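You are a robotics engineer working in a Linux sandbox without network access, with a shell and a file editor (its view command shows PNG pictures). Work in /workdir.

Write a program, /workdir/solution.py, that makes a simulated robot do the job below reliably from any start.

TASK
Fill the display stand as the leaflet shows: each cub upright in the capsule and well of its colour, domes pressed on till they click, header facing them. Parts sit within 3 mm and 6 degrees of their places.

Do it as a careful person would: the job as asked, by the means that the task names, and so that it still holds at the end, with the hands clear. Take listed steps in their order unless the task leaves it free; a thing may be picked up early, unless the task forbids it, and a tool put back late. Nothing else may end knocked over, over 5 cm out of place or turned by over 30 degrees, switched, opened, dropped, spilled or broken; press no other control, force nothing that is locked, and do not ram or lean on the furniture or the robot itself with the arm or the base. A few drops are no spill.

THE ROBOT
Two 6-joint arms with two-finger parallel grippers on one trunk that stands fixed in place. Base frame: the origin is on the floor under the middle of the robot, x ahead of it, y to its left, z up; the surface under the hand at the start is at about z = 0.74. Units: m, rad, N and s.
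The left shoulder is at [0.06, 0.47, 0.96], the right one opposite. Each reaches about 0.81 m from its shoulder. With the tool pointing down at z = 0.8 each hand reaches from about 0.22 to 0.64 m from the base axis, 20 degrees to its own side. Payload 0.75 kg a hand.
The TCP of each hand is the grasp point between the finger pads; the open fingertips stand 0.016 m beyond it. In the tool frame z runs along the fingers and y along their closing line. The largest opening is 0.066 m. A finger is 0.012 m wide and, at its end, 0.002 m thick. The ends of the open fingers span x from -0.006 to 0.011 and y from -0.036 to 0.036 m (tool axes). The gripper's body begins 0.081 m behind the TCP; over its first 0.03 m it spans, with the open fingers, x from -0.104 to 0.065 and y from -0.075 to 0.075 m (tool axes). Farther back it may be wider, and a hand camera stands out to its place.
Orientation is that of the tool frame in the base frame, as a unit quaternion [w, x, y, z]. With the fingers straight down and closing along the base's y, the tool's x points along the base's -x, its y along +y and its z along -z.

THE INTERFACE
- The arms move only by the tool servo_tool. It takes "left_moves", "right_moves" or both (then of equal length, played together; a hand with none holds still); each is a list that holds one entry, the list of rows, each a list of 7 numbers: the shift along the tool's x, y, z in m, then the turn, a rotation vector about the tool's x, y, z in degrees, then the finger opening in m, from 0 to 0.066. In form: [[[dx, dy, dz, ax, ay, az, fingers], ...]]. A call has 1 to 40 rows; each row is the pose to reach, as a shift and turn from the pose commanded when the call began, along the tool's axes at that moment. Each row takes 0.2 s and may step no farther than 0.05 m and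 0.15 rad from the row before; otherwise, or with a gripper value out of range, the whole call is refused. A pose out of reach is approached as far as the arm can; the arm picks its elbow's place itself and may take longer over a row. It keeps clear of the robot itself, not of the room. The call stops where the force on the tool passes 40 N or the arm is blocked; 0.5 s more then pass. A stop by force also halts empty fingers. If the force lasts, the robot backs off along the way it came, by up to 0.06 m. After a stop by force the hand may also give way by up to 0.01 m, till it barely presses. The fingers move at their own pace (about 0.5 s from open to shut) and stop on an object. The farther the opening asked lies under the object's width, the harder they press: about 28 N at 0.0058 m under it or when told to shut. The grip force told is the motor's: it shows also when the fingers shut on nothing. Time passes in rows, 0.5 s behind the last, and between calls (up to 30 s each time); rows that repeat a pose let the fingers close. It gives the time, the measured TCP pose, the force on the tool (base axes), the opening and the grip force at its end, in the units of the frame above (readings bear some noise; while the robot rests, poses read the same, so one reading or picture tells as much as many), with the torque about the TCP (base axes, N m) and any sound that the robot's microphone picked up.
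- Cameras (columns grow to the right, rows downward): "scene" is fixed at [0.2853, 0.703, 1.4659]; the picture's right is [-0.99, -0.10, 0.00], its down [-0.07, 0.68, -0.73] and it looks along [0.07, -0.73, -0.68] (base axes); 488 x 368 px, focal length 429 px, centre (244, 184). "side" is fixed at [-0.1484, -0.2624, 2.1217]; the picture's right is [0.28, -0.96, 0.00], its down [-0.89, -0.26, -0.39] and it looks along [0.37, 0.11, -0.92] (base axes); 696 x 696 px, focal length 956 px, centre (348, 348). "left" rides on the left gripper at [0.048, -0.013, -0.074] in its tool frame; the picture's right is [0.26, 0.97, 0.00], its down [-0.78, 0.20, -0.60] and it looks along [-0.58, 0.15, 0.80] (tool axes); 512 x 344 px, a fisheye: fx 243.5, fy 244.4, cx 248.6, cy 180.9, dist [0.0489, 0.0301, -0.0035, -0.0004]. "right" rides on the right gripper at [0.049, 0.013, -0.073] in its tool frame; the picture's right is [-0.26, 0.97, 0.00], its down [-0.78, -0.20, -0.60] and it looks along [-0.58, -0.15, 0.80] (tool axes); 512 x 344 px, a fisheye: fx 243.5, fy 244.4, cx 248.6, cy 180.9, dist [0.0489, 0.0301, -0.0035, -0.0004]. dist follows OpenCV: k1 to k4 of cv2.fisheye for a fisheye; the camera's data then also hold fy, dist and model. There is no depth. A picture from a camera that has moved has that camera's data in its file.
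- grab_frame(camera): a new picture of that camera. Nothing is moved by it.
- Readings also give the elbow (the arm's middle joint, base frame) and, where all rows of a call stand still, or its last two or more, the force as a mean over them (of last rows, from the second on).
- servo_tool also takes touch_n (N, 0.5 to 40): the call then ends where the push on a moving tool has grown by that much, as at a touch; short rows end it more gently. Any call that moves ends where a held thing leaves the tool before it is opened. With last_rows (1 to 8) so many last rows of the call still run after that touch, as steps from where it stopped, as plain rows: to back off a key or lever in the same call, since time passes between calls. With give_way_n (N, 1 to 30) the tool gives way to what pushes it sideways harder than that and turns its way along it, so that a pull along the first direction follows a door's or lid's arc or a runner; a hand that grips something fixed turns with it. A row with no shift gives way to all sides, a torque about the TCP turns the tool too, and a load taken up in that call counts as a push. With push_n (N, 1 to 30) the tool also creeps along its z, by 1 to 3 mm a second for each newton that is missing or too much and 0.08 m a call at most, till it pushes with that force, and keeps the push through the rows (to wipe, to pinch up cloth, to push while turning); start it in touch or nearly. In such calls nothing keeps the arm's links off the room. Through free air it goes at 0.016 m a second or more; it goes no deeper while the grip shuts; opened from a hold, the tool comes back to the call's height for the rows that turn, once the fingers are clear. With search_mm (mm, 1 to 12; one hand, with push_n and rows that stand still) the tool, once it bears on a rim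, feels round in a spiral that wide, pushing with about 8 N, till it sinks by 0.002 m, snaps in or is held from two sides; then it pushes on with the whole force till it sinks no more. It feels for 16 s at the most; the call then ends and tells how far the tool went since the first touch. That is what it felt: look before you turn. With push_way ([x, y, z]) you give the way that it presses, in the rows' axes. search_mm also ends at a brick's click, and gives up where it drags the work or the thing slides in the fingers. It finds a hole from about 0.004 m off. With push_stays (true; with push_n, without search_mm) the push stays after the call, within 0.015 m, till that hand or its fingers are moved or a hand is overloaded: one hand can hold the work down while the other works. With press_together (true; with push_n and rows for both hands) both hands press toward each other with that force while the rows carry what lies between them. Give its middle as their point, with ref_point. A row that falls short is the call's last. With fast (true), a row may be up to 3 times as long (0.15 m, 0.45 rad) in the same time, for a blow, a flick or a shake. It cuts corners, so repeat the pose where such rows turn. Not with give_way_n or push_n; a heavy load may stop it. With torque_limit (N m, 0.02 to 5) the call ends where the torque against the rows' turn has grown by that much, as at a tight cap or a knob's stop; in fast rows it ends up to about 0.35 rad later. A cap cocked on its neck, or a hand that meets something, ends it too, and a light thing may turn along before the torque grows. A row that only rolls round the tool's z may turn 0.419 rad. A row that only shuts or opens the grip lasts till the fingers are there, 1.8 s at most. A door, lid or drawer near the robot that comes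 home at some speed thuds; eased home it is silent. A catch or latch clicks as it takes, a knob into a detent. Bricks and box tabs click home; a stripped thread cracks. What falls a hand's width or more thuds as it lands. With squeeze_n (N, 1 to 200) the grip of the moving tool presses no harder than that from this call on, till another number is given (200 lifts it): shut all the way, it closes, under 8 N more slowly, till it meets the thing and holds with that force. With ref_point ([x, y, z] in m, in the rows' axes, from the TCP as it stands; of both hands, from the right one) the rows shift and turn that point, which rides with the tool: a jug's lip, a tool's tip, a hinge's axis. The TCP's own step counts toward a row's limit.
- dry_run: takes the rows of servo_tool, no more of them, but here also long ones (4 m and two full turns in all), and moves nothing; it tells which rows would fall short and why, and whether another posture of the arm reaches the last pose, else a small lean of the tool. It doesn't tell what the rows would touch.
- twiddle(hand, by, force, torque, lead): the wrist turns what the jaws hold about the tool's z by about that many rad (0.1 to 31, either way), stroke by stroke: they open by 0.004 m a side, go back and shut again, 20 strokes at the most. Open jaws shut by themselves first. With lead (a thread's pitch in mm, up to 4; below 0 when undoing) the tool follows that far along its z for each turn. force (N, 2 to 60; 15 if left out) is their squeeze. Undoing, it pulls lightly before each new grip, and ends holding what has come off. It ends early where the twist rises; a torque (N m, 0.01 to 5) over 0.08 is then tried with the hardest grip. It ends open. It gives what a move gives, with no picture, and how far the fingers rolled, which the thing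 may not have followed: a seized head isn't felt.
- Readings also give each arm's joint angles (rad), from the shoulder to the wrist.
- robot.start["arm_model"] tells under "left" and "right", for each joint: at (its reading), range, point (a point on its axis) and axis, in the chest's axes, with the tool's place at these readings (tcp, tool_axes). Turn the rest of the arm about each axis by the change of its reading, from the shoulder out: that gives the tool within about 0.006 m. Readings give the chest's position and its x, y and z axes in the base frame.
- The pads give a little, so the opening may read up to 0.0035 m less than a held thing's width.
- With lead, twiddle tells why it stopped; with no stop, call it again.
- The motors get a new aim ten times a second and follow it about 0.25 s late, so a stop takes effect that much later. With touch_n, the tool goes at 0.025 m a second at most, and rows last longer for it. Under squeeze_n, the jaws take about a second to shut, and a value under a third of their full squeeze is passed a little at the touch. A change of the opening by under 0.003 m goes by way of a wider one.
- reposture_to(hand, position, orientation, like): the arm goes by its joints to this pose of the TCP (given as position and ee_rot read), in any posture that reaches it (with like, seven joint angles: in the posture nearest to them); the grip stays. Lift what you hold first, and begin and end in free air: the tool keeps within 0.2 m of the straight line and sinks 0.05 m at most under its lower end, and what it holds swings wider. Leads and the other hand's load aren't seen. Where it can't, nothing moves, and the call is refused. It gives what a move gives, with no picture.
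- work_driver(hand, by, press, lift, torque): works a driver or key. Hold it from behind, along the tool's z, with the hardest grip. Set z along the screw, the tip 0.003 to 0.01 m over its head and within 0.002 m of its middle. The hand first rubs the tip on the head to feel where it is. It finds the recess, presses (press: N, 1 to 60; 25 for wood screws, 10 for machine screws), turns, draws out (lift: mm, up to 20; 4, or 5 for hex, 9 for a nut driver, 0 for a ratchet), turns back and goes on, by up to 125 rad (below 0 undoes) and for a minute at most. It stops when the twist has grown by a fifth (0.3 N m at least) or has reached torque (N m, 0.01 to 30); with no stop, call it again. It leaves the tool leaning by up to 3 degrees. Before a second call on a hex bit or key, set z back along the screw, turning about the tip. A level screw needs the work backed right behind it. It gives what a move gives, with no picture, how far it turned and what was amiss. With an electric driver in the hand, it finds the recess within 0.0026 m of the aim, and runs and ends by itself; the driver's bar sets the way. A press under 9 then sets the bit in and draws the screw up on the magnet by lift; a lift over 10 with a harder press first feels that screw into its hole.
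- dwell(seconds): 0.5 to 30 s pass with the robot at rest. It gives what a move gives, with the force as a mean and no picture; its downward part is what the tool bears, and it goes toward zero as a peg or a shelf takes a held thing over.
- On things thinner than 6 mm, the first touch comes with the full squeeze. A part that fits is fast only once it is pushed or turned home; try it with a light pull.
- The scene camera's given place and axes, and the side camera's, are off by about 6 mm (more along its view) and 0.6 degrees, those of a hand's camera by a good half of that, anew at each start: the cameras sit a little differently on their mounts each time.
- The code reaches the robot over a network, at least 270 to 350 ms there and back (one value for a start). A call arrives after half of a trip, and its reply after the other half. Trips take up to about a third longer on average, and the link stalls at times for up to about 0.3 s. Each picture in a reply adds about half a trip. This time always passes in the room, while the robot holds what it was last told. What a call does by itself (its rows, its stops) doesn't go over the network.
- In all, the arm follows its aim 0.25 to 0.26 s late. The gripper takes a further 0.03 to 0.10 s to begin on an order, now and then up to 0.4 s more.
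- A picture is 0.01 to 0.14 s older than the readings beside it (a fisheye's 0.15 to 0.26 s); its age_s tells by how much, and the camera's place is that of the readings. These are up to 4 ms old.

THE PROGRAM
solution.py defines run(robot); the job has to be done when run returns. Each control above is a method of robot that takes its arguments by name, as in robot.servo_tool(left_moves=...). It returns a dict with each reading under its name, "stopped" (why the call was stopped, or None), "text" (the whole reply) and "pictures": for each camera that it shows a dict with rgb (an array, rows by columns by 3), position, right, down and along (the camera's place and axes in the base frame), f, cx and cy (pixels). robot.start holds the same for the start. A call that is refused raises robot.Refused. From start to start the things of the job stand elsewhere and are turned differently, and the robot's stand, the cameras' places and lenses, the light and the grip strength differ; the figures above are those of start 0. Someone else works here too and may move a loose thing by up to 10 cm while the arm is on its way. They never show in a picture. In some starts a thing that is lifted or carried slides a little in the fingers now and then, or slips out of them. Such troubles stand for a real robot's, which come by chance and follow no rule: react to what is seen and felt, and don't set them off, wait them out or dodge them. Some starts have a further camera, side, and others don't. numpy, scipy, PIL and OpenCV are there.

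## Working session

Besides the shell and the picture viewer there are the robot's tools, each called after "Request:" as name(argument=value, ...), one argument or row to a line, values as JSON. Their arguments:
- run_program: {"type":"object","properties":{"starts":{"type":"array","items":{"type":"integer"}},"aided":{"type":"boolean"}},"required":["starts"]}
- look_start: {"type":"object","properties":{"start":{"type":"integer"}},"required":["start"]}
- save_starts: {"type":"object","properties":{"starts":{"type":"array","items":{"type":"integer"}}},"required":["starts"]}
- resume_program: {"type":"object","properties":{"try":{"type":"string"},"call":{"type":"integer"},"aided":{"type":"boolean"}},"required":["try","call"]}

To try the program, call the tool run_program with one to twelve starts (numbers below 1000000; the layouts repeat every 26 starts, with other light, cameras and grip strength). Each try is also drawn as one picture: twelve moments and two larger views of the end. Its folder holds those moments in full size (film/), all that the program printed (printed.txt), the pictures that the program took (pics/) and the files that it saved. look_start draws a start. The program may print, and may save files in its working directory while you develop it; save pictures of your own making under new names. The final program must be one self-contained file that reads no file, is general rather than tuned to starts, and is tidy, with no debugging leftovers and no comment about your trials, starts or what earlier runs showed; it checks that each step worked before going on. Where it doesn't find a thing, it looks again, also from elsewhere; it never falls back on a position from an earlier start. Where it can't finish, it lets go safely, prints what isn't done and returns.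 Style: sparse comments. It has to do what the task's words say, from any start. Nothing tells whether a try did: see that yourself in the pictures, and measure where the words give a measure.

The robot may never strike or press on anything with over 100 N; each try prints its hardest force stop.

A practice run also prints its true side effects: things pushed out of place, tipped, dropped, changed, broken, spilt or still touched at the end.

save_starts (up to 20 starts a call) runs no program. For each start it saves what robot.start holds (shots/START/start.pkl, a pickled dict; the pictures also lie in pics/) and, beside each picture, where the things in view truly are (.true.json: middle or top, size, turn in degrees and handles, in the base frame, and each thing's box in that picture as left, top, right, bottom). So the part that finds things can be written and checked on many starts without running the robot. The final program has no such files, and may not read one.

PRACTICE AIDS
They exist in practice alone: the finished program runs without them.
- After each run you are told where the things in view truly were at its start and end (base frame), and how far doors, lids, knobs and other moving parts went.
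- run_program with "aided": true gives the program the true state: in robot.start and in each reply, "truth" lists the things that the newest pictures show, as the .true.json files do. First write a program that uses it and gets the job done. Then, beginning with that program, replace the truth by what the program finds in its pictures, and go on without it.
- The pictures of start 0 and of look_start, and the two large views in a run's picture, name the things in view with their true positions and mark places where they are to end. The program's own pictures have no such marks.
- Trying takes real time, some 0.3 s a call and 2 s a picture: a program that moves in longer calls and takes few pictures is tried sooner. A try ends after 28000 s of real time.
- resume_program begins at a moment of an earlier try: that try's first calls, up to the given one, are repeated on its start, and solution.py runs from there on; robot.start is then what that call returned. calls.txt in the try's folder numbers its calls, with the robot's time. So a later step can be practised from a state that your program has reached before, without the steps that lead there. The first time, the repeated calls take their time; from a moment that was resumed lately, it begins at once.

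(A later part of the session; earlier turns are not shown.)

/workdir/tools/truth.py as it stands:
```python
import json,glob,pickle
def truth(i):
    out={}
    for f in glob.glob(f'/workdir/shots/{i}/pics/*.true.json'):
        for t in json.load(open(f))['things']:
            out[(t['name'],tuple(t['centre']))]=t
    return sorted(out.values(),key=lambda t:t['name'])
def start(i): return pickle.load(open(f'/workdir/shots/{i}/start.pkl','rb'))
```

```bash
cd /workdir; ls runs/004_start9 runs/004_start9/pics; head -c 7000 runs/004_start9/printed.txt; head -5 runs/004_start9/calls.txt | cut -c1-400
```

```text
runs/004_start9:
calls.txt
film
film.png
pics
printed.txt
solution.py

runs/004_start9/pics:
000_left.json
000_left.png
000_right.json
000_right.png
000_scene.json
000_scene.png
000_side.json
000_side.png
002_left.json
002_left.png
008_left.json
008_left.png
012_left.json
012_left.png
016_left.json
016_left.png
020_left.json
020_left.png
023_left.json
023_left.png
027_left.json
027_left.png
030_left.json
030_left.png
034_left.json
034_left.png
038_left.json
038_left.png
043_left.json
043_left.png
047_right.json
047_right.png
051_right.json
051_right.png
055_right.json
055_right.png
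058_right.json
058_right.png
['Refused', 'start']
go left [0.323 0.193 1.039] err [ 2.9 -1.  -3.1] [0.  0.1 0.2] None [] 1.3 1.0 [0.806, 0.087, 0.0, 1.543, 0.002, 1.513, 0.808] [7.2, -8.9, 3.1]
time: 1.3
left_position: [0.3262, 0.1923, 1.0361]
left_ee_rot: [-0.001, -0.002, 1.0, 0.0]
left_force: [7.2, -8.9, 3.1]
left_wrist_torque: [0.09, 0.02, 0.15]
left_finger_gap: 0.0658
left_grip_force: 0.0
left_joint angles: [0.806, 0.087, 0.0, 1.543, 0.002, 1.513, 0.808]
left_elbow: [0.1193, 0.4078, 1.2543]
right_position: [0.3747, -0.1831, 0.9839]
right_ee_rot: [-0.007, -0.002, 1.0, -0.006]
right_force: [2.7, 2.8, 1.1]
right_wrist_torque: [-0.02, 0.08, 0.03]
right_finger_gap: 0.0661
right_grip_force: 0.1
right_joint angles: [0.738, 0.257, 0.0, 1.485, 0.002, 1.419, 0.733]
right_elbow: [0.1608, -0.3785, 1.234]
left joints allow a turn about the tool's z of: [3.84, -2.094]
chest position: [0.0001, 0.0001, 0.9599]
chest axes: [[1.0, 0.0, 0.0], [0.0, 1.0, 0.0], [0.0, 0.0, 1.0]]
dict_keys(['stopped', 'text', 'time', 'left_position', 'left_ee_rot', 'left_force', 'left_wrist_torque', 'left_finger_gap', 'left_grip_force', 'left_joint angles', 'left_elbow', 'right_position', 'right_ee_rot', 'right_force', 'right_wrist_torque', 'right_finger_gap', 'right_grip_force', 'right_joint angles', 'right_elbow', "left joints allow a turn about the tool's z of", 'chest position', 'chest axes', 'truth', 'pictures'])
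taken
dict_keys(['stopped', 'text', 'taken', 'truth', 'pictures'])
{'stopped': None, 'text': 'left hand would fall short: row 2 (row 2: the arm is stretched; short by 0.255 m and 0.0 rad; no clear posture reaches the last pose from here)', 'left hand would fall short': 'row 2 (row 2: the arm is stretched; short by 0.255 m and 0.0 rad; no clear posture reaches the last pose from here)', 'truth': [{'name': 'display stand', 'centre': [0.515, -0.025, 0.759], 'size': [0.22, 0.089, 0.038], 'yaw': -88.0, 'tilt': 0, 'foot_top_z': [0.74, 0.778]}, {'name': 'well insert', 'centre': [0.356, 0.018, 0.747], 'size': [0.204, 0.054, 0.014], 'yaw': -91.0, 'tilt': 0, 'foot_top_z': [0.74, 0.754]}, {'name': 'header card', 'centre': [0.643, 0.186, 0.801], 'size': [0.2, 0.003, 0.11], 'yaw': -120.0, 'tilt': 2, 'foot_top_z': [0.746, 0.856]}, {'name': 'pink capsule cup', 'centre': [0.354, -0.178, 0.751], 'size': [0.049, 0.049, 0.023], 'yaw': -18.0, 'tilt': 0, 'foot_top_z': [0.74, 0.763]}, {'name': 'pink cub', 'centre': [0.63, 0.001, 0.758], 'size': [0.026, 0.021, 0.036], 'yaw': -162.0, 'tilt': 0, 'foot_top_z': [0.74, 0.776]}, {'name': 'blue capsule cup', 'centre': [0.49, -0.3, 0.755], 'size': [0.049, 0.049, 0.023], 'yaw': 12.0, 'tilt': 0, 'foot_top_z': [0.744, 0.767]}, {'name': 'blue cub', 'centre': [0.416, 0.363, 0.758], 'size': [0.026, 0.021, 0.036], 'yaw': -161.0, 'tilt': 0, 'foot_top_z': [0.74, 0.776]}, {'name': 'yellow capsule cup', 'centre': [0.352, -0.485, 0.751], 'size': [0.049, 0.049, 0.023], 'yaw': -12.0, 'tilt': 0, 'foot_top_z': [0.74, 0.763]}, {'name': 'yellow cub', 'centre': [0.482, 0.356, 0.758], 'size': [0.026, 0.021, 0.036], 'yaw': 149.0, 'tilt': 0, 'foot_top_z': [0.74, 0.776]}, {'name': 'capsule dome', 'centre': [0.299, -0.294, 0.755], 'size': [0.05, 0.05, 0.03], 'yaw': 62.0, 'tilt':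 0, 'foot_top_z': [0.74, 0.77]}, {'name': 'capsule dome', 'centre': [0.492, -0.486, 0.755], 'size': [0.05, 0.05, 0.03], 'yaw': 149.0, 'tilt': 0, 'foot_top_z': [0.74, 0.77]}, {'name': 'capsule dome', 'centre': [0.693, -0.35, 0.755], 'size': [0.05, 0.05, 0.03], 'yaw': 77.0, 'tilt': 0, 'foot_top_z': [0.74, 0.77]}, {'name': 'capsule tray', 'centre': [0.49, -0.35, 0.748], 'size': [0.2, 0.27, 0.016], 'yaw': -90.0, 'tilt': 0, 'foot_top_z': [0.74, 0.756]}, {'name': 'cub tray', 'centre': [0.47, 0.2, 0.748], 'size': [0.19, 0.11, 0.016], 'yaw': -90.0, 'tilt': 0, 'foot_top_z': [0.74, 0.756]}, {'name': 'card holder', 'centre': [0.642, 0.187, 0.752], 'size': [0.12, 0.052, 0.024], 'yaw': -120.0, 'tilt': 0, 'foot_top_z': [0.74, 0.764]}], 'pictures': {}}
go right [ 0.35 -0.35  1.  ] err [ 0.2  3.3 -0.7] [0.2 0.5 0. ] None [] 4.6 0.9 [0.398, -0.117, 0.0, 1.909, 0.007, 1.356, 0.396] [7.7, 4.4, 1.2]
go left [0.416 0.363 1.039] err [-3.5  0.7 -1.8] [-0.7  0.5  0.2] None [] 7.0 0.9 [0.284, 0.033, 0.0, 1.607, 0.014, 1.504, 0.288] [-9.8, 1.9, -4.6]
go left [0.416 0.363 0.86 ] err [ 2.8 -0.9  4.1] [-1.  -0.5  0.6] None [] 9.3 1.0 [0.284, 0.234, 0.0, 1.955, 0.019, 0.939, 0.283] [1.5, 0.4, 4.9]
go left [0.416 0.363 0.86 ] err [ 2.4 -0.9  3.8] [-1.  -0.5  0.6] None [] 11.2 0.6 [0.284, 0.234, 0.0, 1.957, 0.019, 0.939, 0.283] [1.4, -0.8, 3.2]
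go left [0.416 0.363 0.8  ] err [ 2.8 -1.5  4.5] [-1.  -0.5  0.6] None [] 12.8 0.6 [0.286, 0.365, 0.0, 2.004, 0.021, 0.759, 0.279] [1.1, -0.5, 4.8]
go left [0.416 0.363 0.85 ] err [-5.4 -0.8 -8. ] [-0.5  1.3  0.6] None [] 17.1 1.5 [0.291, 0.276, 0.0, 1.983, 0.016, 0.902, -1.278] [0.2, 0.4, -5.4]
go left [0.416 0.363 0.8  ] err [ 2.4 -2.7  4. ] [-0.8 -0.5  0.6] None [] 18.5 0.6 [0.291, 0.367, 0.0, 2.004, 0.016, 0.759, -1.281] [1.9, -0.7, 2.7]
go left [0.356 0.018 0.85 ] err [0.2 2.4 1.5] [ 0.1 -0.1 -0.2] None [] 22.7 1.5 [0.99, 0.764, 0.0, 1.091, -0.003, 1.288, 0.984] [-8.6, 12.4, 0.5]
go left [0.356 0.018 0.86 ] err [-0.4  2.8 -3.8] [ 0.6  0.1 -0.3] None [] 24.0 0.5 [0.99, 0.764, 0.0, 1.075, -0.003, 1.312, 0.984] [-6.3, 10.0, -1.6]
go left [0.356 0.018 0.86 ] err [-0.3  2.5 -3.5] [ 0.5  0.1 -0.3] None [] 25.9 0.5 [0.99, 0.764, 0.0, 1.073, -0.003, 1.312, 0.986] [-6.0, 10.4, -2.1]
go left [0.356 0.018 0.79 ] err [ 3.8 -2.1  5.1] [-0.5 -0.6 -0.2] None [] 27.6 0.6 [0.988, 0.853, 0.0, 1.119, -0.003, 1.157, 0.986] [2.0, -3.6, 2.6]
go left [ 0.515 -0.025  0.85 ] err [-78.4  16.    0.1] [-2.4 -2.1  0.2] None [] 29.7 0.7 [0.906, 1.171, 0.0, 0.307, -0.002, 1.609, 0.909] [-23.4, 29.3, 12.3]
go left [ 0.515 -0.025  0.88 ] err [-81.5  18.9 -12.2] [-2.2 -2.1  0.1] None [] 31.8 0.9 [0.908, 1.136, 0.0, 0.319, -0.003, 1.637, 0.909] [9.6, -12.0, -3.3]
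go left [ 0.515 -0.025  0.88 ] err [-81.1  18.4 -10.9] [-2.4 -2.1  0.1] None [] 33.7 0.6 [0.906, 1.126, 0.0, 0.333, -0.003, 1.627, 0.909] [10.6, -13.9, -1.8]
go left [ 0.515 -0.025  0.8  ] err [-74.4  11.4  10.2] [-4.  -3.4  0.2] None [] 35.4 0.7 [0.906, 1.147, 0.0, 0.489, -0.003, 1.414, 0.909] [1.6, -2.8, 3.4]
go left [0.515 0.055 0.85 ] err [-80.3  16.6 -11.8] [-2.6 -2.1  0.5] None [] 37.9 0.8 [0.813, 0.768, 0.0, 1.131, 0.007, 1.183, 0.82] [12.3, -14.6, -2.4]
go left [0.515 0.055 0.8  ] err [-74.2  10.6   2.7] [-3.9 -3.2  0.6] None [] 39.4 0.8 [0.813, 0.831, 0.0, 1.14, 0.007, 1.084, 0.819] [1.7, -1.7, 3.1]
go left [ 0.515 -0.085  0.85 ] err [-72.8  65.6  13.9] [-6.5 -2.7 34.6] None [] 42.8 1.1 [0.908, 1.183, 0.0, 0.241, -0.002, 1.597, -0.061] [-7.3, 8.8, 12.9]
go left [ 0.515 -0.085  0.81 ] err [-69.8  61.4  68.7] [-8.8 -3.5 34.4] stopped in row 3 (left hand): the force on the tool passed its limit at 40 N (the readings are from after the stop); the commanded pose is now the measured one [] 44.2 0.7 [0.909, 1.133, 0.0, 0.295, -0.003, 1.552, -0.061] [-5.3, 7.1, -0.5]
go left [0.35 0.3  1.  ] err [-271.2  -80.1 1.3 s servo_tool
2 1.7 s grab_frame
3 2.2 s dry_run
4 4.6 s servo_tool
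5 7.0 s servo_tool
```

```bash
cd /workdir; cat > tools/mont.py <<'E'
import sys,cv2,numpy as np
# mont.py out cols scale files...
out,cols,sc=sys.argv[1],int(sys.argv[2]),float(sys.argv[3])
ims=[]
for f in sys.argv[4:]:
    i=cv2.imread(f); i=cv2.resize(i,None,fx=sc,fy=sc,interpolation=cv2.INTER_CUBIC if sc>1 else cv2.INTER_AREA)
    cv2.putText(i,f.split('/')[-1][:-4],(4,14),0,0.5,(0,0,255),1); ims.append(i)
h=max(i.shape[0] for i in ims); w=max(i.shape[1] for i in ims)
rows=(len(ims)+cols-1)//cols
M=np.zeros((rows*h,cols*w,3),np.uint8)
for k,i in enumerate(ims): M[k//cols*h:k//cols*h+i.shape[0],k%cols*w:k%cols*w+i.shape[1]]=i
cv2.imwrite(out,M)
E
P=runs/004_start9/pics; python3 tools/mont.py v/a.png 2 1.6 $P/012_left.png $P/016_left.png $P/020_left.png $P/030_left.png $P/051_right.png $P/058_right.png
```

```text
(no output)
```

View /workdir/v/a.png

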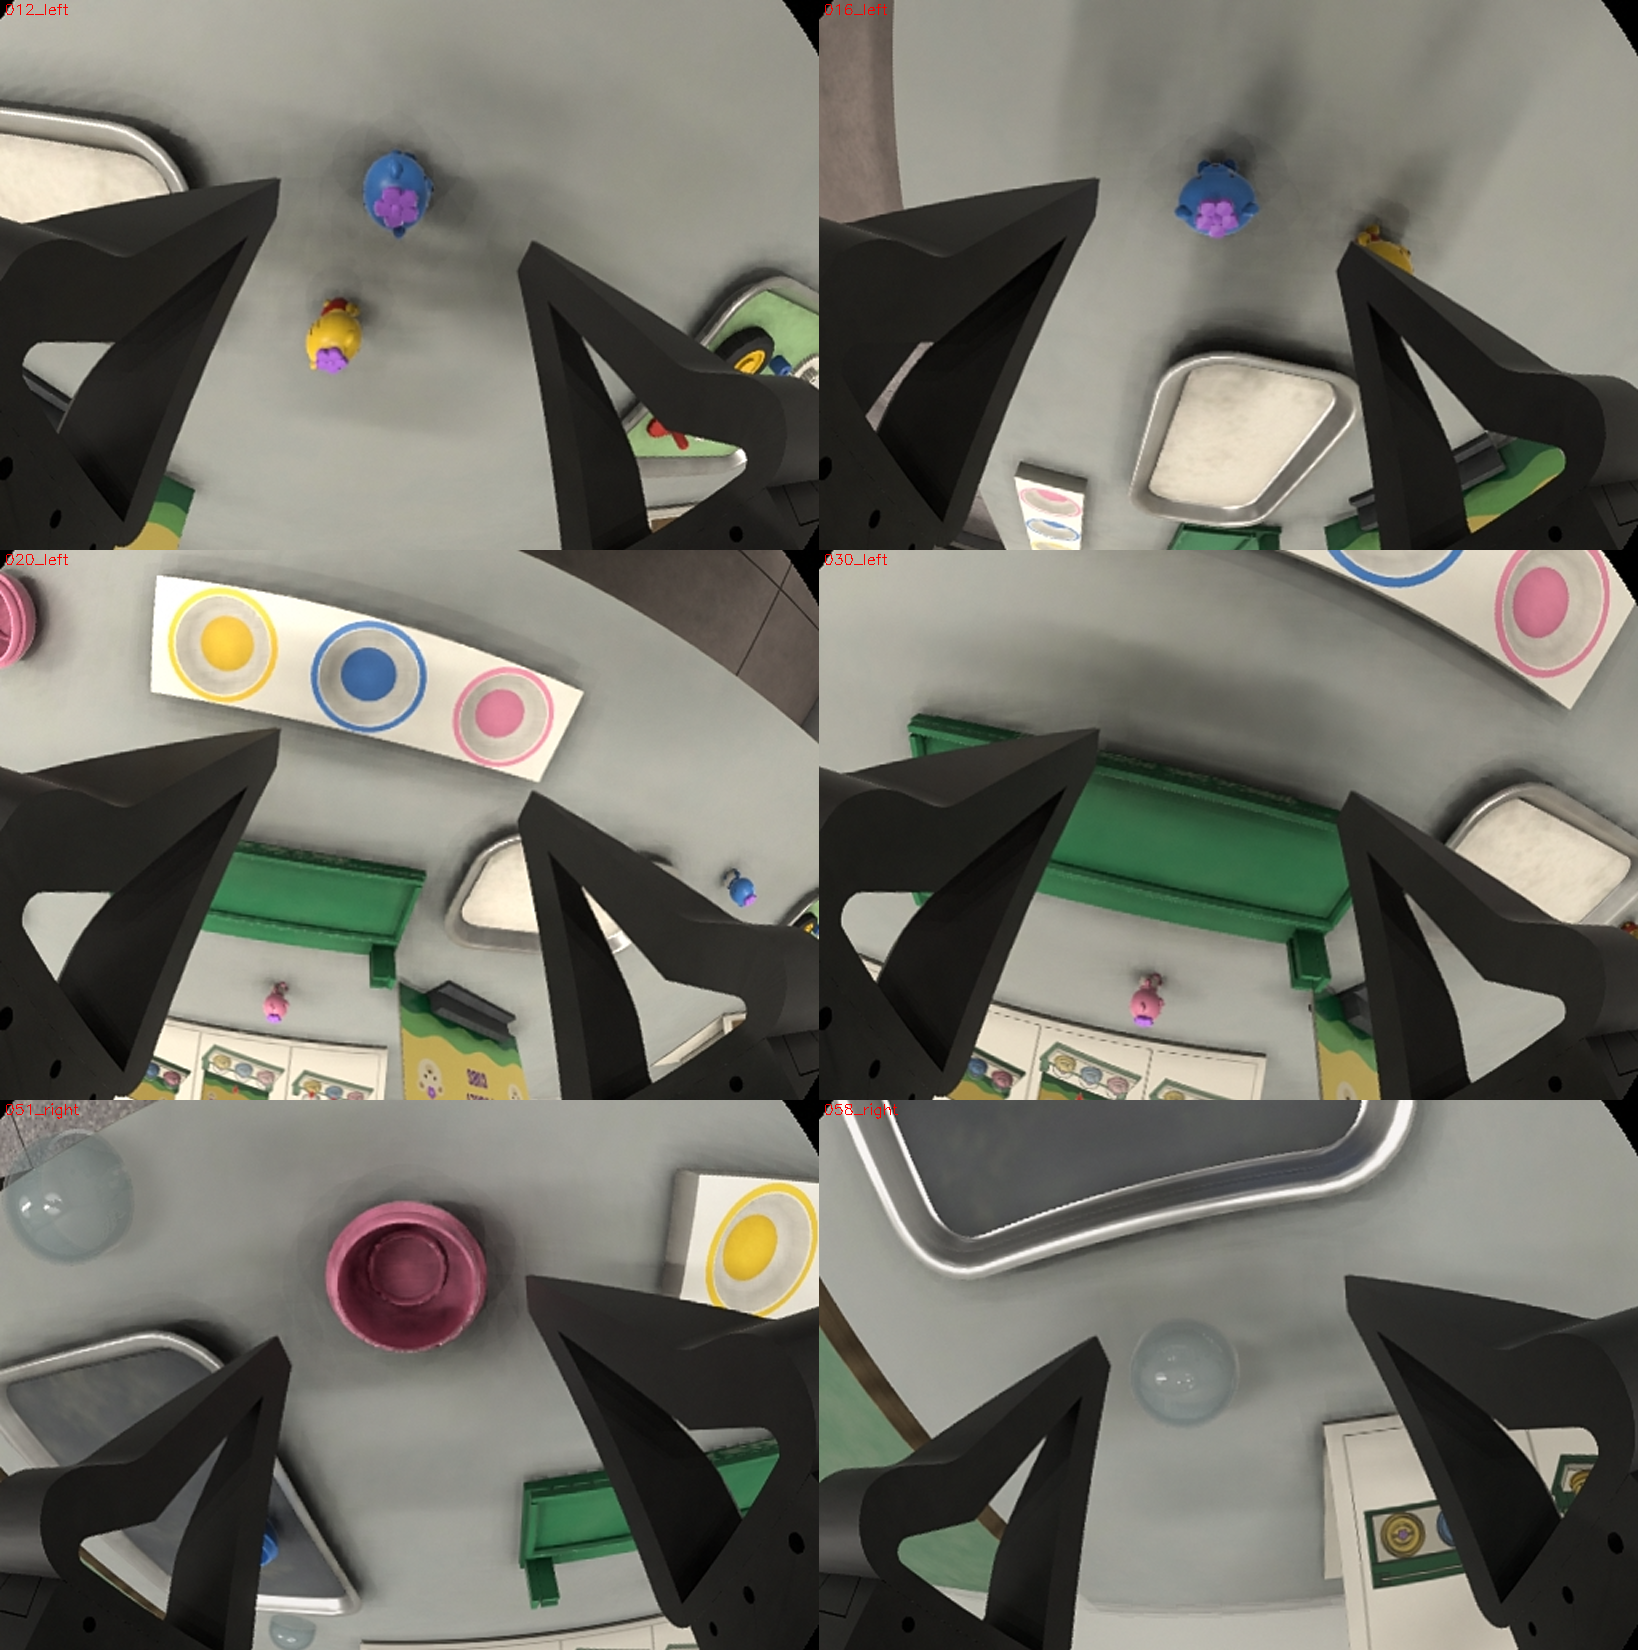

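```bash
cd /workdir; python3 -c "
import sys; sys.path.insert(0,'tools')
from truth import *
import numpy as np
from scipy.spatial.transform import Rotation as Rot
np.set_printoptions(precision=4,suppress=True,linewidth=200)
def q2R(q): return Rot.from_quat([q[1],q[2],q[3],q[0]]).as_matrix()
for i in range(0,14):
    s=start(i)
    for h in ('left',):
        p=s['pictures'][h]; R=q2R(s[h+'_ee_rot']); t=np.array(s[h+'_position'])
        print(i,h,R.T@(p['position']-t),R.T@p['along'],R.T@p['right'],p['rgb'].shape,p['f'],p['fy'],p['cx'],p['cy'],p['dist'], s['left_position'],s['right_position'])
for i in range(0,26):
    s=start(i)
    print(i,[(c,s['pictures'][c]['position'].round(2).tolist(),s['pictures'][c]['along'].round(2).tolist(),s['pictures'][c]['f'],s['pictures'][c]['rgb'].shape[:2]) for c in ('scene','side')], s['chest position'], s['arm_model']['left']['point'][1])
"; python3 tools/mont.py v/a.png 4 0.9 shots/{1,2,3,4,5,6,7,8,10,11,12,13}/pics/000_scene.png
```

```text
0 left [ 0.0485 -0.013  -0.0738] [-0.5766  0.1535  0.8025] [ 0.256   0.9666 -0.0008] (344, 512, 3) 243.5 244.4 248.6 180.9 [ 0.0489  0.0301 -0.0035 -0.0004] [0.2865, 0.0364, 1.0581] [0.3708, -0.3063, 1.0651]
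1 left [ 0.0486 -0.0131 -0.0739] [-0.5787  0.1519  0.8012] [0.2568 0.9665 0.0022] (344, 512, 3) 243.5 244.4 248.6 180.9 [ 0.0489  0.0301 -0.0035 -0.0004] [0.3969, 0.1986, 0.9697] [0.3388, -0.0977, 1.0026]
2 left [ 0.0485 -0.0125 -0.0739] [-0.5752  0.1505  0.804 ] [0.2551 0.9669 0.0015] (344, 512, 3) 243.5 244.4 248.6 180.9 [ 0.0489  0.0301 -0.0035 -0.0004] [0.2856, 0.0445, 1.0763] [0.3444, -0.2357, 0.9839]
3 left [ 0.0485 -0.0129 -0.0739] [-0.5777  0.1535  0.8017] [ 0.2561  0.9667 -0.0004] (344, 512, 3) 243.5 244.4 248.6 180.9 [ 0.0489  0.0301 -0.0035 -0.0004] [0.3373, 0.1048, 0.993] [0.4261, -0.2998, 1.0469]
4 left [ 0.0488 -0.0128 -0.074 ] [-0.5764  0.1519  0.8029] [0.2556 0.9667 0.0006] (344, 512, 3) 243.5 244.4 248.6 180.9 [ 0.0489  0.0301 -0.0035 -0.0004] [0.4792, 0.354, 0.9722] [0.3474, -0.0539, 0.9937]
5 left [ 0.0485 -0.0129 -0.074 ] [-0.5782  0.1538  0.8012] [0.2573 0.9664 0.    ] (344, 512, 3) 243.5 244.4 248.6 180.9 [ 0.0489  0.0301 -0.0035 -0.0004] [0.3955, 0.1301, 0.9711] [0.3236, -0.1412, 1.0431]
6 left [ 0.0486 -0.0128 -0.0738] [-0.5766  0.1523  0.8027] [0.256  0.9666 0.0006] (344, 512, 3) 243.5 244.4 248.6 180.9 [ 0.0489  0.0301 -0.0035 -0.0004] [0.3161, 0.1586, 1.0286] [0.3321, -0.1182, 0.9779]
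7 left [ 0.0484 -0.013  -0.0739] [-0.5757  0.1542  0.803 ] [ 0.2557  0.9667 -0.0023] (344, 512, 3) 243.5 244.4 248.6 180.9 [ 0.0489  0.0301 -0.0035 -0.0004] [0.2891, 0.0011, 1.0384] [0.3187, -0.2713, 1.0728]
8 left [ 0.0486 -0.0127 -0.0742] [-0.5754  0.1527  0.8034] [ 0.2563  0.9666 -0.0002] (344, 512, 3) 243.5 244.4 248.6 180.9 [ 0.0489  0.0301 -0.0035 -0.0004] [0.3099, 0.1727, 1.0705] [0.2826, -0.0578, 1.0501]
9 left [ 0.0485 -0.0128 -0.074 ] [-0.5751  0.1536  0.8035] [ 0.2579  0.9662 -0.0002] (344, 512, 3) 243.5 244.4 248.6 180.9 [ 0.0489  0.0301 -0.0035 -0.0004] [0.3233, 0.1433, 1.0392] [0.3744, -0.1835, 0.9839]
10 left [ 0.0486 -0.013  -0.0741] [-0.5781  0.1529  0.8015] [0.257  0.9664 0.001 ] (344, 512, 3) 243.5 244.4 248.6 180.9 [ 0.0489  0.0301 -0.0035 -0.0004] [0.376, 0.1818, 0.9878] [0.3222, -0.1446, 1.0276]
11 left [ 0.0483 -0.0132 -0.074 ] [-0.5758  0.1532  0.8032] [ 0.2557  0.9668 -0.001 ] (344, 512, 3) 243.5 244.4 248.6 180.9 [ 0.0489  0.0301 -0.0035 -0.0004] [0.2759, 0.088, 1.0735] [0.3644, -0.2027, 0.9989]
12 left [ 0.0486 -0.0128 -0.0739] [-0.5775  0.1507  0.8023] [0.2557 0.9668 0.0023] (344, 512, 3) 243.5 244.4 248.6 180.9 [ 0.0489  0.0301 -0.0035 -0.0004] [0.3397, 0.0958, 1.0188] [0.3982, -0.3221, 0.9992]
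13 left [ 0.0487 -0.0131 -0.0742] [-0.5763  0.1513  0.8031] [0.2569 0.9664 0.0023] (344, 512, 3) 243.5 244.4 248.6 180.9 [ 0.0489  0.0301 -0.0035 -0.0004] [0.3498, 0.0463, 0.9721] [0.3115, -0.1674, 1.0771]
0 [('scene', [0.29, 0.7, 1.47], [0.07, -0.73, -0.68], 428.7, (368, 488)), ('side', [-0.15, -0.26, 2.12], [0.37, 0.11, -0.92], 956.1, (696, 696))] [-0.0, -0.0002, 0.96] [0.06, 0.47, 0.0]
1 [('scene', [0.23, -0.71, 1.42], [0.14, 0.75, -0.65], 399.1, (368, 488)), ('side', [-0.0, 0.09, 1.77], [0.31, -0.04, -0.95], 653.3, (696, 696))] [0.0002, -0.0001, 0.9598] [0.06, 0.47, 0.0]
2 [('scene', [0.26, 0.67, 1.46], [0.11, -0.73, -0.67], 455.0, (368, 488)), ('side', [0.49, 0.15, 2.16], [-0.11, -0.15, -0.98], 782.8, (696, 696))] [0.0001, 0.0001, 0.9601] [0.06, 0.47, 0.0]
3 [('scene', [0.86, 0.49, 1.59], [-0.47, -0.45, -0.76], 381.2, (368, 488)), ('side', [0.27, 0.03, 1.86], [0.11, -0.03, -0.99], 617.7, (696, 696))] [0.0, -0.0, 0.9601] [0.06, 0.47, 0.0]
4 [('scene', [-0.2, -0.94, 2.08], [0.35, 0.6, -0.73], 505.5, (368, 488)), ('side', [0.06, 0.36, 2.14], [0.29, -0.14, -0.95], 894.5, (696, 696))] [-0.0003, -0.0, 0.96] [0.06, 0.47, 0.0]
5 [('scene', [0.68, -1.03, 1.74], [-0.22, 0.69, -0.69], 496.6, (368, 488)), ('side', [0.07, -0.23, 1.83], [0.28, 0.19, -0.94], 626.2, (696, 696))] [-0.0002, -0.0001, 0.9599] [0.06, 0.47, 0.0]
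6 [('scene', [0.12, 0.82, 1.49], [0.31, -0.74, -0.6], 505.5, (368, 488)), ('side', [-0.01, -0.09, 2.19], [0.26, 0.05, -0.96], 956.1, (696, 696))] [0.0001, -0.0001, 0.9601] [0.06, 0.47, 0.0]
7 [('scene', [0.35, -0.96, 1.37], [0.04, 0.81, -0.59], 400.8, (368, 488)), ('side', [0.67, -0.21, 1.75], [-0.29, 0.06, -0.96], 711.9, (696, 696))] [0.0, -0.0001, 0.9601] [0.06, 0.47, 0.0]
8 [('scene', [0.21, -0.61, 1.49], [0.29, 0.63, -0.73], 347.3, (368, 488)), ('side', [0.19, -0.04, 1.79], [0.29, 0.11, -0.95], 761.4, (696, 696))] [0.0002, 0.0001, 0.96] [0.06, 0.47, 0.0]
9 [('scene', [0.84, -0.65, 1.5], [-0.43, 0.54, -0.72], 355.8, (368, 488)), ('side', [0.29, -0.06, 1.85], [0.03, 0.02, -1.0], 571.6, (696, 696))] [0.0001, 0.0001, 0.9599] [0.06, 0.47, 0.0]
10 [('scene', [0.42, -0.74, 1.45], [-0.07, 0.74, -0.66], 401.3, (368, 488)), ('side', [0.2, -0.0, 1.87], [0.2, 0.01, -0.98], 625.3, (696, 696))] [-0.0, -0.0, 0.9601] [0.06, 0.47, 0.0]
11 [('scene', [0.55, 0.67, 1.45], [-0.28, -0.68, -0.68], 436.2, (368, 488)), ('side', [0.15, -0.11, 1.82], [0.13, 0.04, -0.99], 763.8, (696, 696))] [-0.0001, 0.0, 0.9602] [0.06, 0.47, 0.0]
12 [('scene', [0.76, 0.68, 1.87], [-0.27, -0.55, -0.79], 505.5, (368, 488)), ('side', [0.15, -0.16, 1.83], [0.22, 0.07, -0.97], 658.7, (696, 696))] [-0.0, 0.0002, 0.9601] [0.06, 0.47, 0.0]
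13 [('scene', [0.78, -0.67, 1.49], [-0.47, 0.55, -0.69], 396.9, (368, 488)), ('side', [0.06, -0.37, 2.13], [0.18, 0.21, -0.96], 830.7, (696, 696))] [0.0002, 0.0, 0.9599] [0.06, 0.47, 0.0]
14 [('scene', [0.17, -0.6, 1.63], [0.31, 0.52, -0.8], 366.6, (368, 488)), ('side', [-0.03, 0.08, 2.13], [0.31, -0.11, -0.94], 761.3, (696, 696))] [-0.0, 0.0001, 0.96] [0.06, 0.47, 0.0]
15 [('scene', [0.06, -0.83, 1.8], [0.25, 0.6, -0.76], 505.5, (368, 488)), ('side', [0.56, -0.15, 1.79], [-0.13, 0.17, -0.98], 818.6, (696, 696))] [-0.0, 0.0, 0.9599] [0.06, 0.47, 0.0]
16 [('scene', [-0.01, -1.09, 1.63], [0.26, 0.74, -0.62], 505.5, (368, 488)), ('side', [0.18, -0.2, 1.81], [0.18, 0.05, -0.98], 594.9, (696, 696))] [0.0001, 0.0, 0.9599] [0.06, 0.47, 0.0]
17 [('scene', [0.62, -0.8, 1.53], [-0.26, 0.63, -0.73], 359.1, (368, 488)), ('side', [0.26, -0.25, 1.82], [0.15, 0.18, -0.97], 629.0, (696, 696))] [-0.0001, -0.0001, 0.9598] [0.06, 0.47, 0.0]
18 [('scene', [0.73, -0.54, 1.6], [-0.44, 0.41, -0.8], 366.8, (368, 488)), ('side', [0.11, 0.02, 1.83], [0.17, -0.1, -0.98], 624.4, (696, 696))] [0.0001, 0.0001, 0.9603] [0.06, 0.47, 0.0]
19 [('scene', [0.39, -0.95, 1.74], [0.04, 0.69, -0.72], 505.5, (368, 488)), ('side', [0.23, -0.01, 1.8], [0.22, 0.01, -0.97], 699.9, (696, 696))] [0.0001, 0.0001, 0.9601] [0.06, 0.47, 0.0]
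20 [('scene', [0.78, -0.5, 1.61], [-0.39, 0.39, -0.83], 427.2, (368, 488)), ('side', [0.02, -0.04, 2.11], [0.3, -0.01, -0.95], 956.1, (696, 696))] [-0.0, 0.0002, 0.9599] [0.06, 0.47, 0.0]
21 [('scene', [0.05, -0.64, 1.64], [0.29, 0.5, -0.82], 433.4, (368, 488)), ('side', [0.1, 0.04, 1.8], [0.22, -0.14, -0.97], 708.9, (696, 696))] [-0.0001, -0.0001, 0.96] [0.06, 0.47, 0.0]
22 [('scene', [0.12, 0.73, 1.35], [0.46, -0.72, -0.52], 505.5, (368, 488)), ('side', [0.54, 0.04, 1.81], [-0.09, -0.06, -0.99], 624.4, (696, 696))] [-0.0001, 0.0, 0.9602] [0.06, 0.47, 0.0]
23 [('scene', [0.05, 1.19, 1.65], [0.22, -0.72, -0.66], 505.5, (368, 488)), ('side', [0.05, -0.12, 2.11], [0.26, 0.19, -0.95], 949.9, (696, 696))] [-0.0, -0.0001, 0.96] [0.06, 0.47, 0.0]
24 [('scene', [-0.39, 0.54, 1.77], [0.58, -0.42, -0.7], 505.5, (368, 488)), ('side', [-0.01, -0.32, 2.09], [0.29, 0.27, -0.92], 831.4, (696, 696))] [0.0, 0.0002, 0.9601] [0.06, 0.47, 0.0]
25 [('scene', [-0.2, 0.53, 1.4], [0.63, -0.53, -0.57], 469.2, (368, 488)), ('side', [0.04, -0.12, 1.75], [0.31, 0.09, -0.95], 787.5, (696, 696))] [0.0001, 0.0, 0.96] [0.06, 0.47, 0.0]
```

View /workdir/v/a.png

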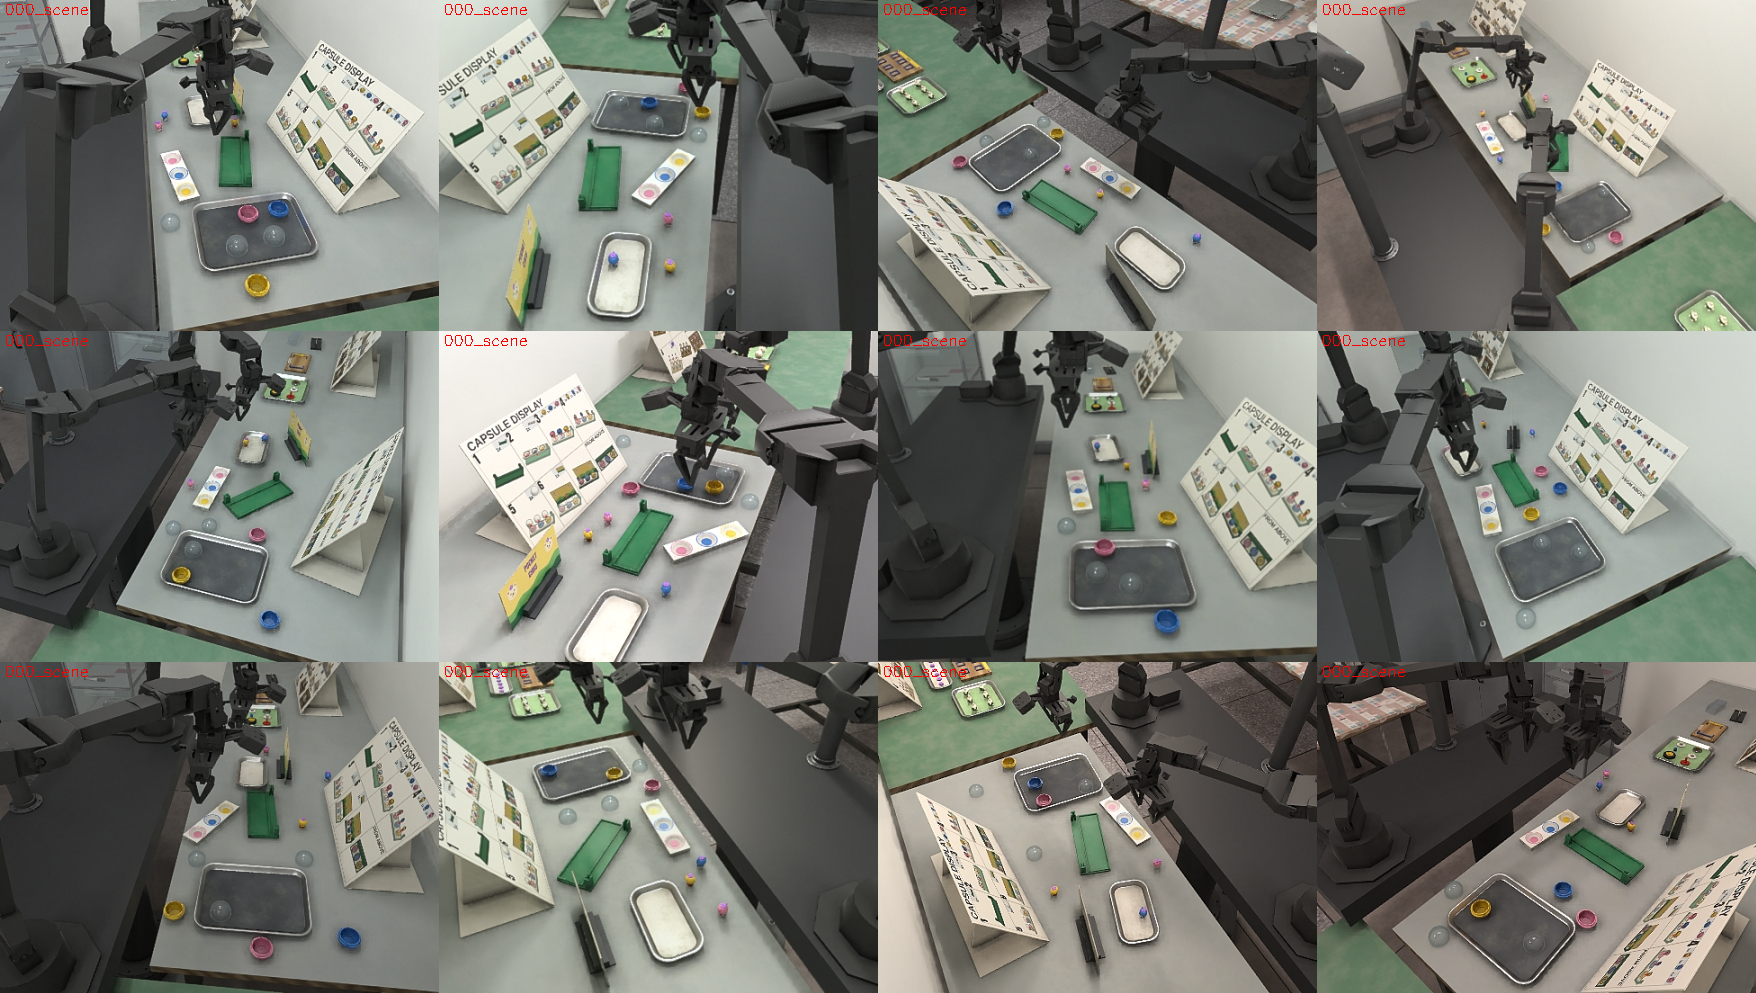

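```bash
cd /workdir; mkdir -p src exp; cat > exp/base0.py <<'E'
import numpy as np, time, pickle
from scipy.spatial.transform import Rotation as Rot

def Rz(a):
    c,s=np.cos(a),np.sin(a); return np.array([[c,-s,0],[s,c,0],[0,0,1.]])
def Ry(a):
    c,s=np.cos(a),np.sin(a); return np.array([[c,0,s],[0,1,0],[-s,0,c]])
def Rx(a):
    c,s=np.cos(a),np.sin(a); return np.array([[1,0,0],[0,c,-s],[0,s,c]])
def q2R(q): return Rot.from_quat([q[1],q[2],q[3],q[0]]).as_matrix()
def down(yaw, lean=0, way=None):
    yaw,lean=np.radians([yaw,lean]); way=yaw if way is None else np.radians(way)
    return Rz(way)@Ry(-lean)@Rz(yaw-way)@np.diag([-1.,1,-1])
UP=np.hypot(0.3,0.05955); UA=np.arctan2(0.05955,0.3); FORE=0.3; HAND=0.1998
def shoulder(h): return np.array([0.06,0.47 if h=='left' else -0.47,0.96])
def canon(h,j):
    s=-1 if h=='left' else 1
    return np.array([s*j[0],j[1],j[3],s*j[4],j[5],s*j[6]])
def fk(h,q):
    A=Rz(q[0]); e=shoulder(h)+A@Ry(q[1]+UA)@[0,0,UP]
    B=A@Ry(q[1]+q[2]); w=e+B[:,2]*FORE
    R=B@Rz(q[3])@Ry(q[4])@Rz(q[5])
    return w+R[:,2]*HAND,R
def ik(h,p,R):
    w=p-R[:,2]*HAND-shoulder(h); az=np.arctan2(w[1],w[0]); r=np.hypot(w[0],w[1]); d=np.linalg.norm(w)
    if d>UP+FORE-1e-4: return None
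    a=np.arctan2(r,w[2])-np.arccos((UP*UP+d*d-FORE*FORE)/(2*UP*d))
    b=np.pi-np.arccos((UP*UP+FORE*FORE-d*d)/(2*UP*FORE))
    M=(Rz(az)@Ry(a+b)).T@R
    return np.array([az,a-UA,b+UA,np.arctan2(M[1,2],M[0,2]),np.arccos(M[2,2]),np.arctan2(M[2,1],-M[2,0])])
LOG=[]
class Arm:
    def __init__(s,robot,h):
        s.r=robot; s.h=h; s.p=np.array(robot.start[h+'_position']); s.R=q2R(robot.start[h+'_ee_rot']); s.g=0.066
        s.q=canon(h,robot.start[h+'_joint angles'])
    def ok(s,p,R):
        q=ik(s.h,np.array(p),R)
        return q is not None and q[2]>0.45 and q[1]<1.17 and 0.25<q[4]<2.1 and abs(q[5])<2.9
    def go(s,p,R,g=None,step=0.03,hold=1,quiet=False,**kw):
        g=s.g if g is None else g; p=np.array(p,float)
        d=s.R.T@(p-s.p); rv=Rot.from_matrix(s.R.T@R).as_rotvec()
        n=max(1,int(np.ceil(max(np.linalg.norm(d)/step,np.linalg.norm(rv)/0.13))))
        rows=[[*(d*k/n),*np.degrees(rv*k/n),g] for k in list(range(1,n+1))+[n]*hold]
        o=s.r.servo_tool(**{s.h+'_moves':[[[float(x) for x in r] for r in rows]]},**kw)
        qc0=ik(s.h,s.p,s.R); q0=s.q
        s.p=p; s.R=R; s.g=g; s.q=canon(s.h,o[s.h+'_joint angles']); s.o=o
        e=np.array(o[s.h+'_position'])-s.p
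        er=np.degrees(Rot.from_matrix(q2R(o[s.h+'_ee_rot'])@R.T).as_rotvec())
        LOG.append(dict(k='go',h=s.h,qc0=qc0,q0=q0,qc=ik(s.h,p,R),q=s.q,p=o[s.h+'_position'],f=o[s.h+'_force'],t=o['time']))
        if o['stopped'] or not quiet: print('go',s.h,np.round(p,4),'err',np.round(e*1000,1),np.round(er,1),o['stopped'],'F',o[s.h+'_force'],'gap',o[s.h+'_finger_gap'],o[s.h+'_grip_force'],{k:v for k,v in o.items() if 'sound' in k or 'short' in k})
        if o['stopped'] and 'measured one' in o['stopped']:
            s.p=np.array(o[s.h+'_position']); s.R=q2R(o[s.h+'_ee_rot'])
        return o
    def pic(s,tag='',cam=None):
        o=s.r.grab_frame(camera=cam or s.h)
        LOG.append(dict(k='pic',h=s.h,q=s.q,tag=tag,pic=o['pictures'][cam or s.h],g=s.g,truth=o.get('truth')))
        return o
def save(): pickle.dump(LOG,open('log.pkl','wb'))
E
cat > exp/e1.py <<'E'
def run(robot):
    rng=np.random.default_rng(1)
    T={t['name']:t for t in robot.start['truth']}
    L=Arm(robot,'left'); Rr=Arm(robot,'right')
    print(fk('left',L.q),L.p,L.R,fk('right',Rr.q),Rr.p)
    park={'left':[0.3,0.45,1.0],'right':[0.3,-0.45,1.0]}
    c=np.array(T['well insert']['centre'])
    for A,B in((L,Rr),(Rr,L)):
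        B.go(park[B.h],down(0))
        n=0
        while n<22:
            p=c+[rng.uniform(-0.1,0.08),rng.uniform(-0.14,0.14),rng.uniform(0.09,0.2)]
            sh=shoulder(A.h); az=np.degrees(np.arctan2(p[1]-sh[1],p[0]-sh[0]))
            R=down(np.clip(az+rng.uniform(-130,130),-85,85),rng.uniform(-10,30),az+rng.uniform(-30,30))
            if not A.ok(p,R) or p[0]<0.22: continue
            cam=p+R@[0.0485,0,-0.074]; v=R.T@(c-cam); v/=np.linalg.norm(v)
            if v@[-0.25,0,0.97]<0.96: continue
            A.go(p,R,quiet=True); A.pic('cal'); n+=1
            if n%4==0:
                for d in ([0,0,-0.01],[0,0,0.01]):
                    A.go(A.p+d,R,quiet=True); A.pic('cal')
        A.go(A.p,R,g=0.0,hold=4); A.pic('shut'); A.go(A.p,R,g=0.03,hold=4); A.pic('half'); A.go(A.p,R,g=0.066,hold=3)
    save()
E
cat exp/base0.py exp/e1.py > solution.py
```

```text
(no output)
```

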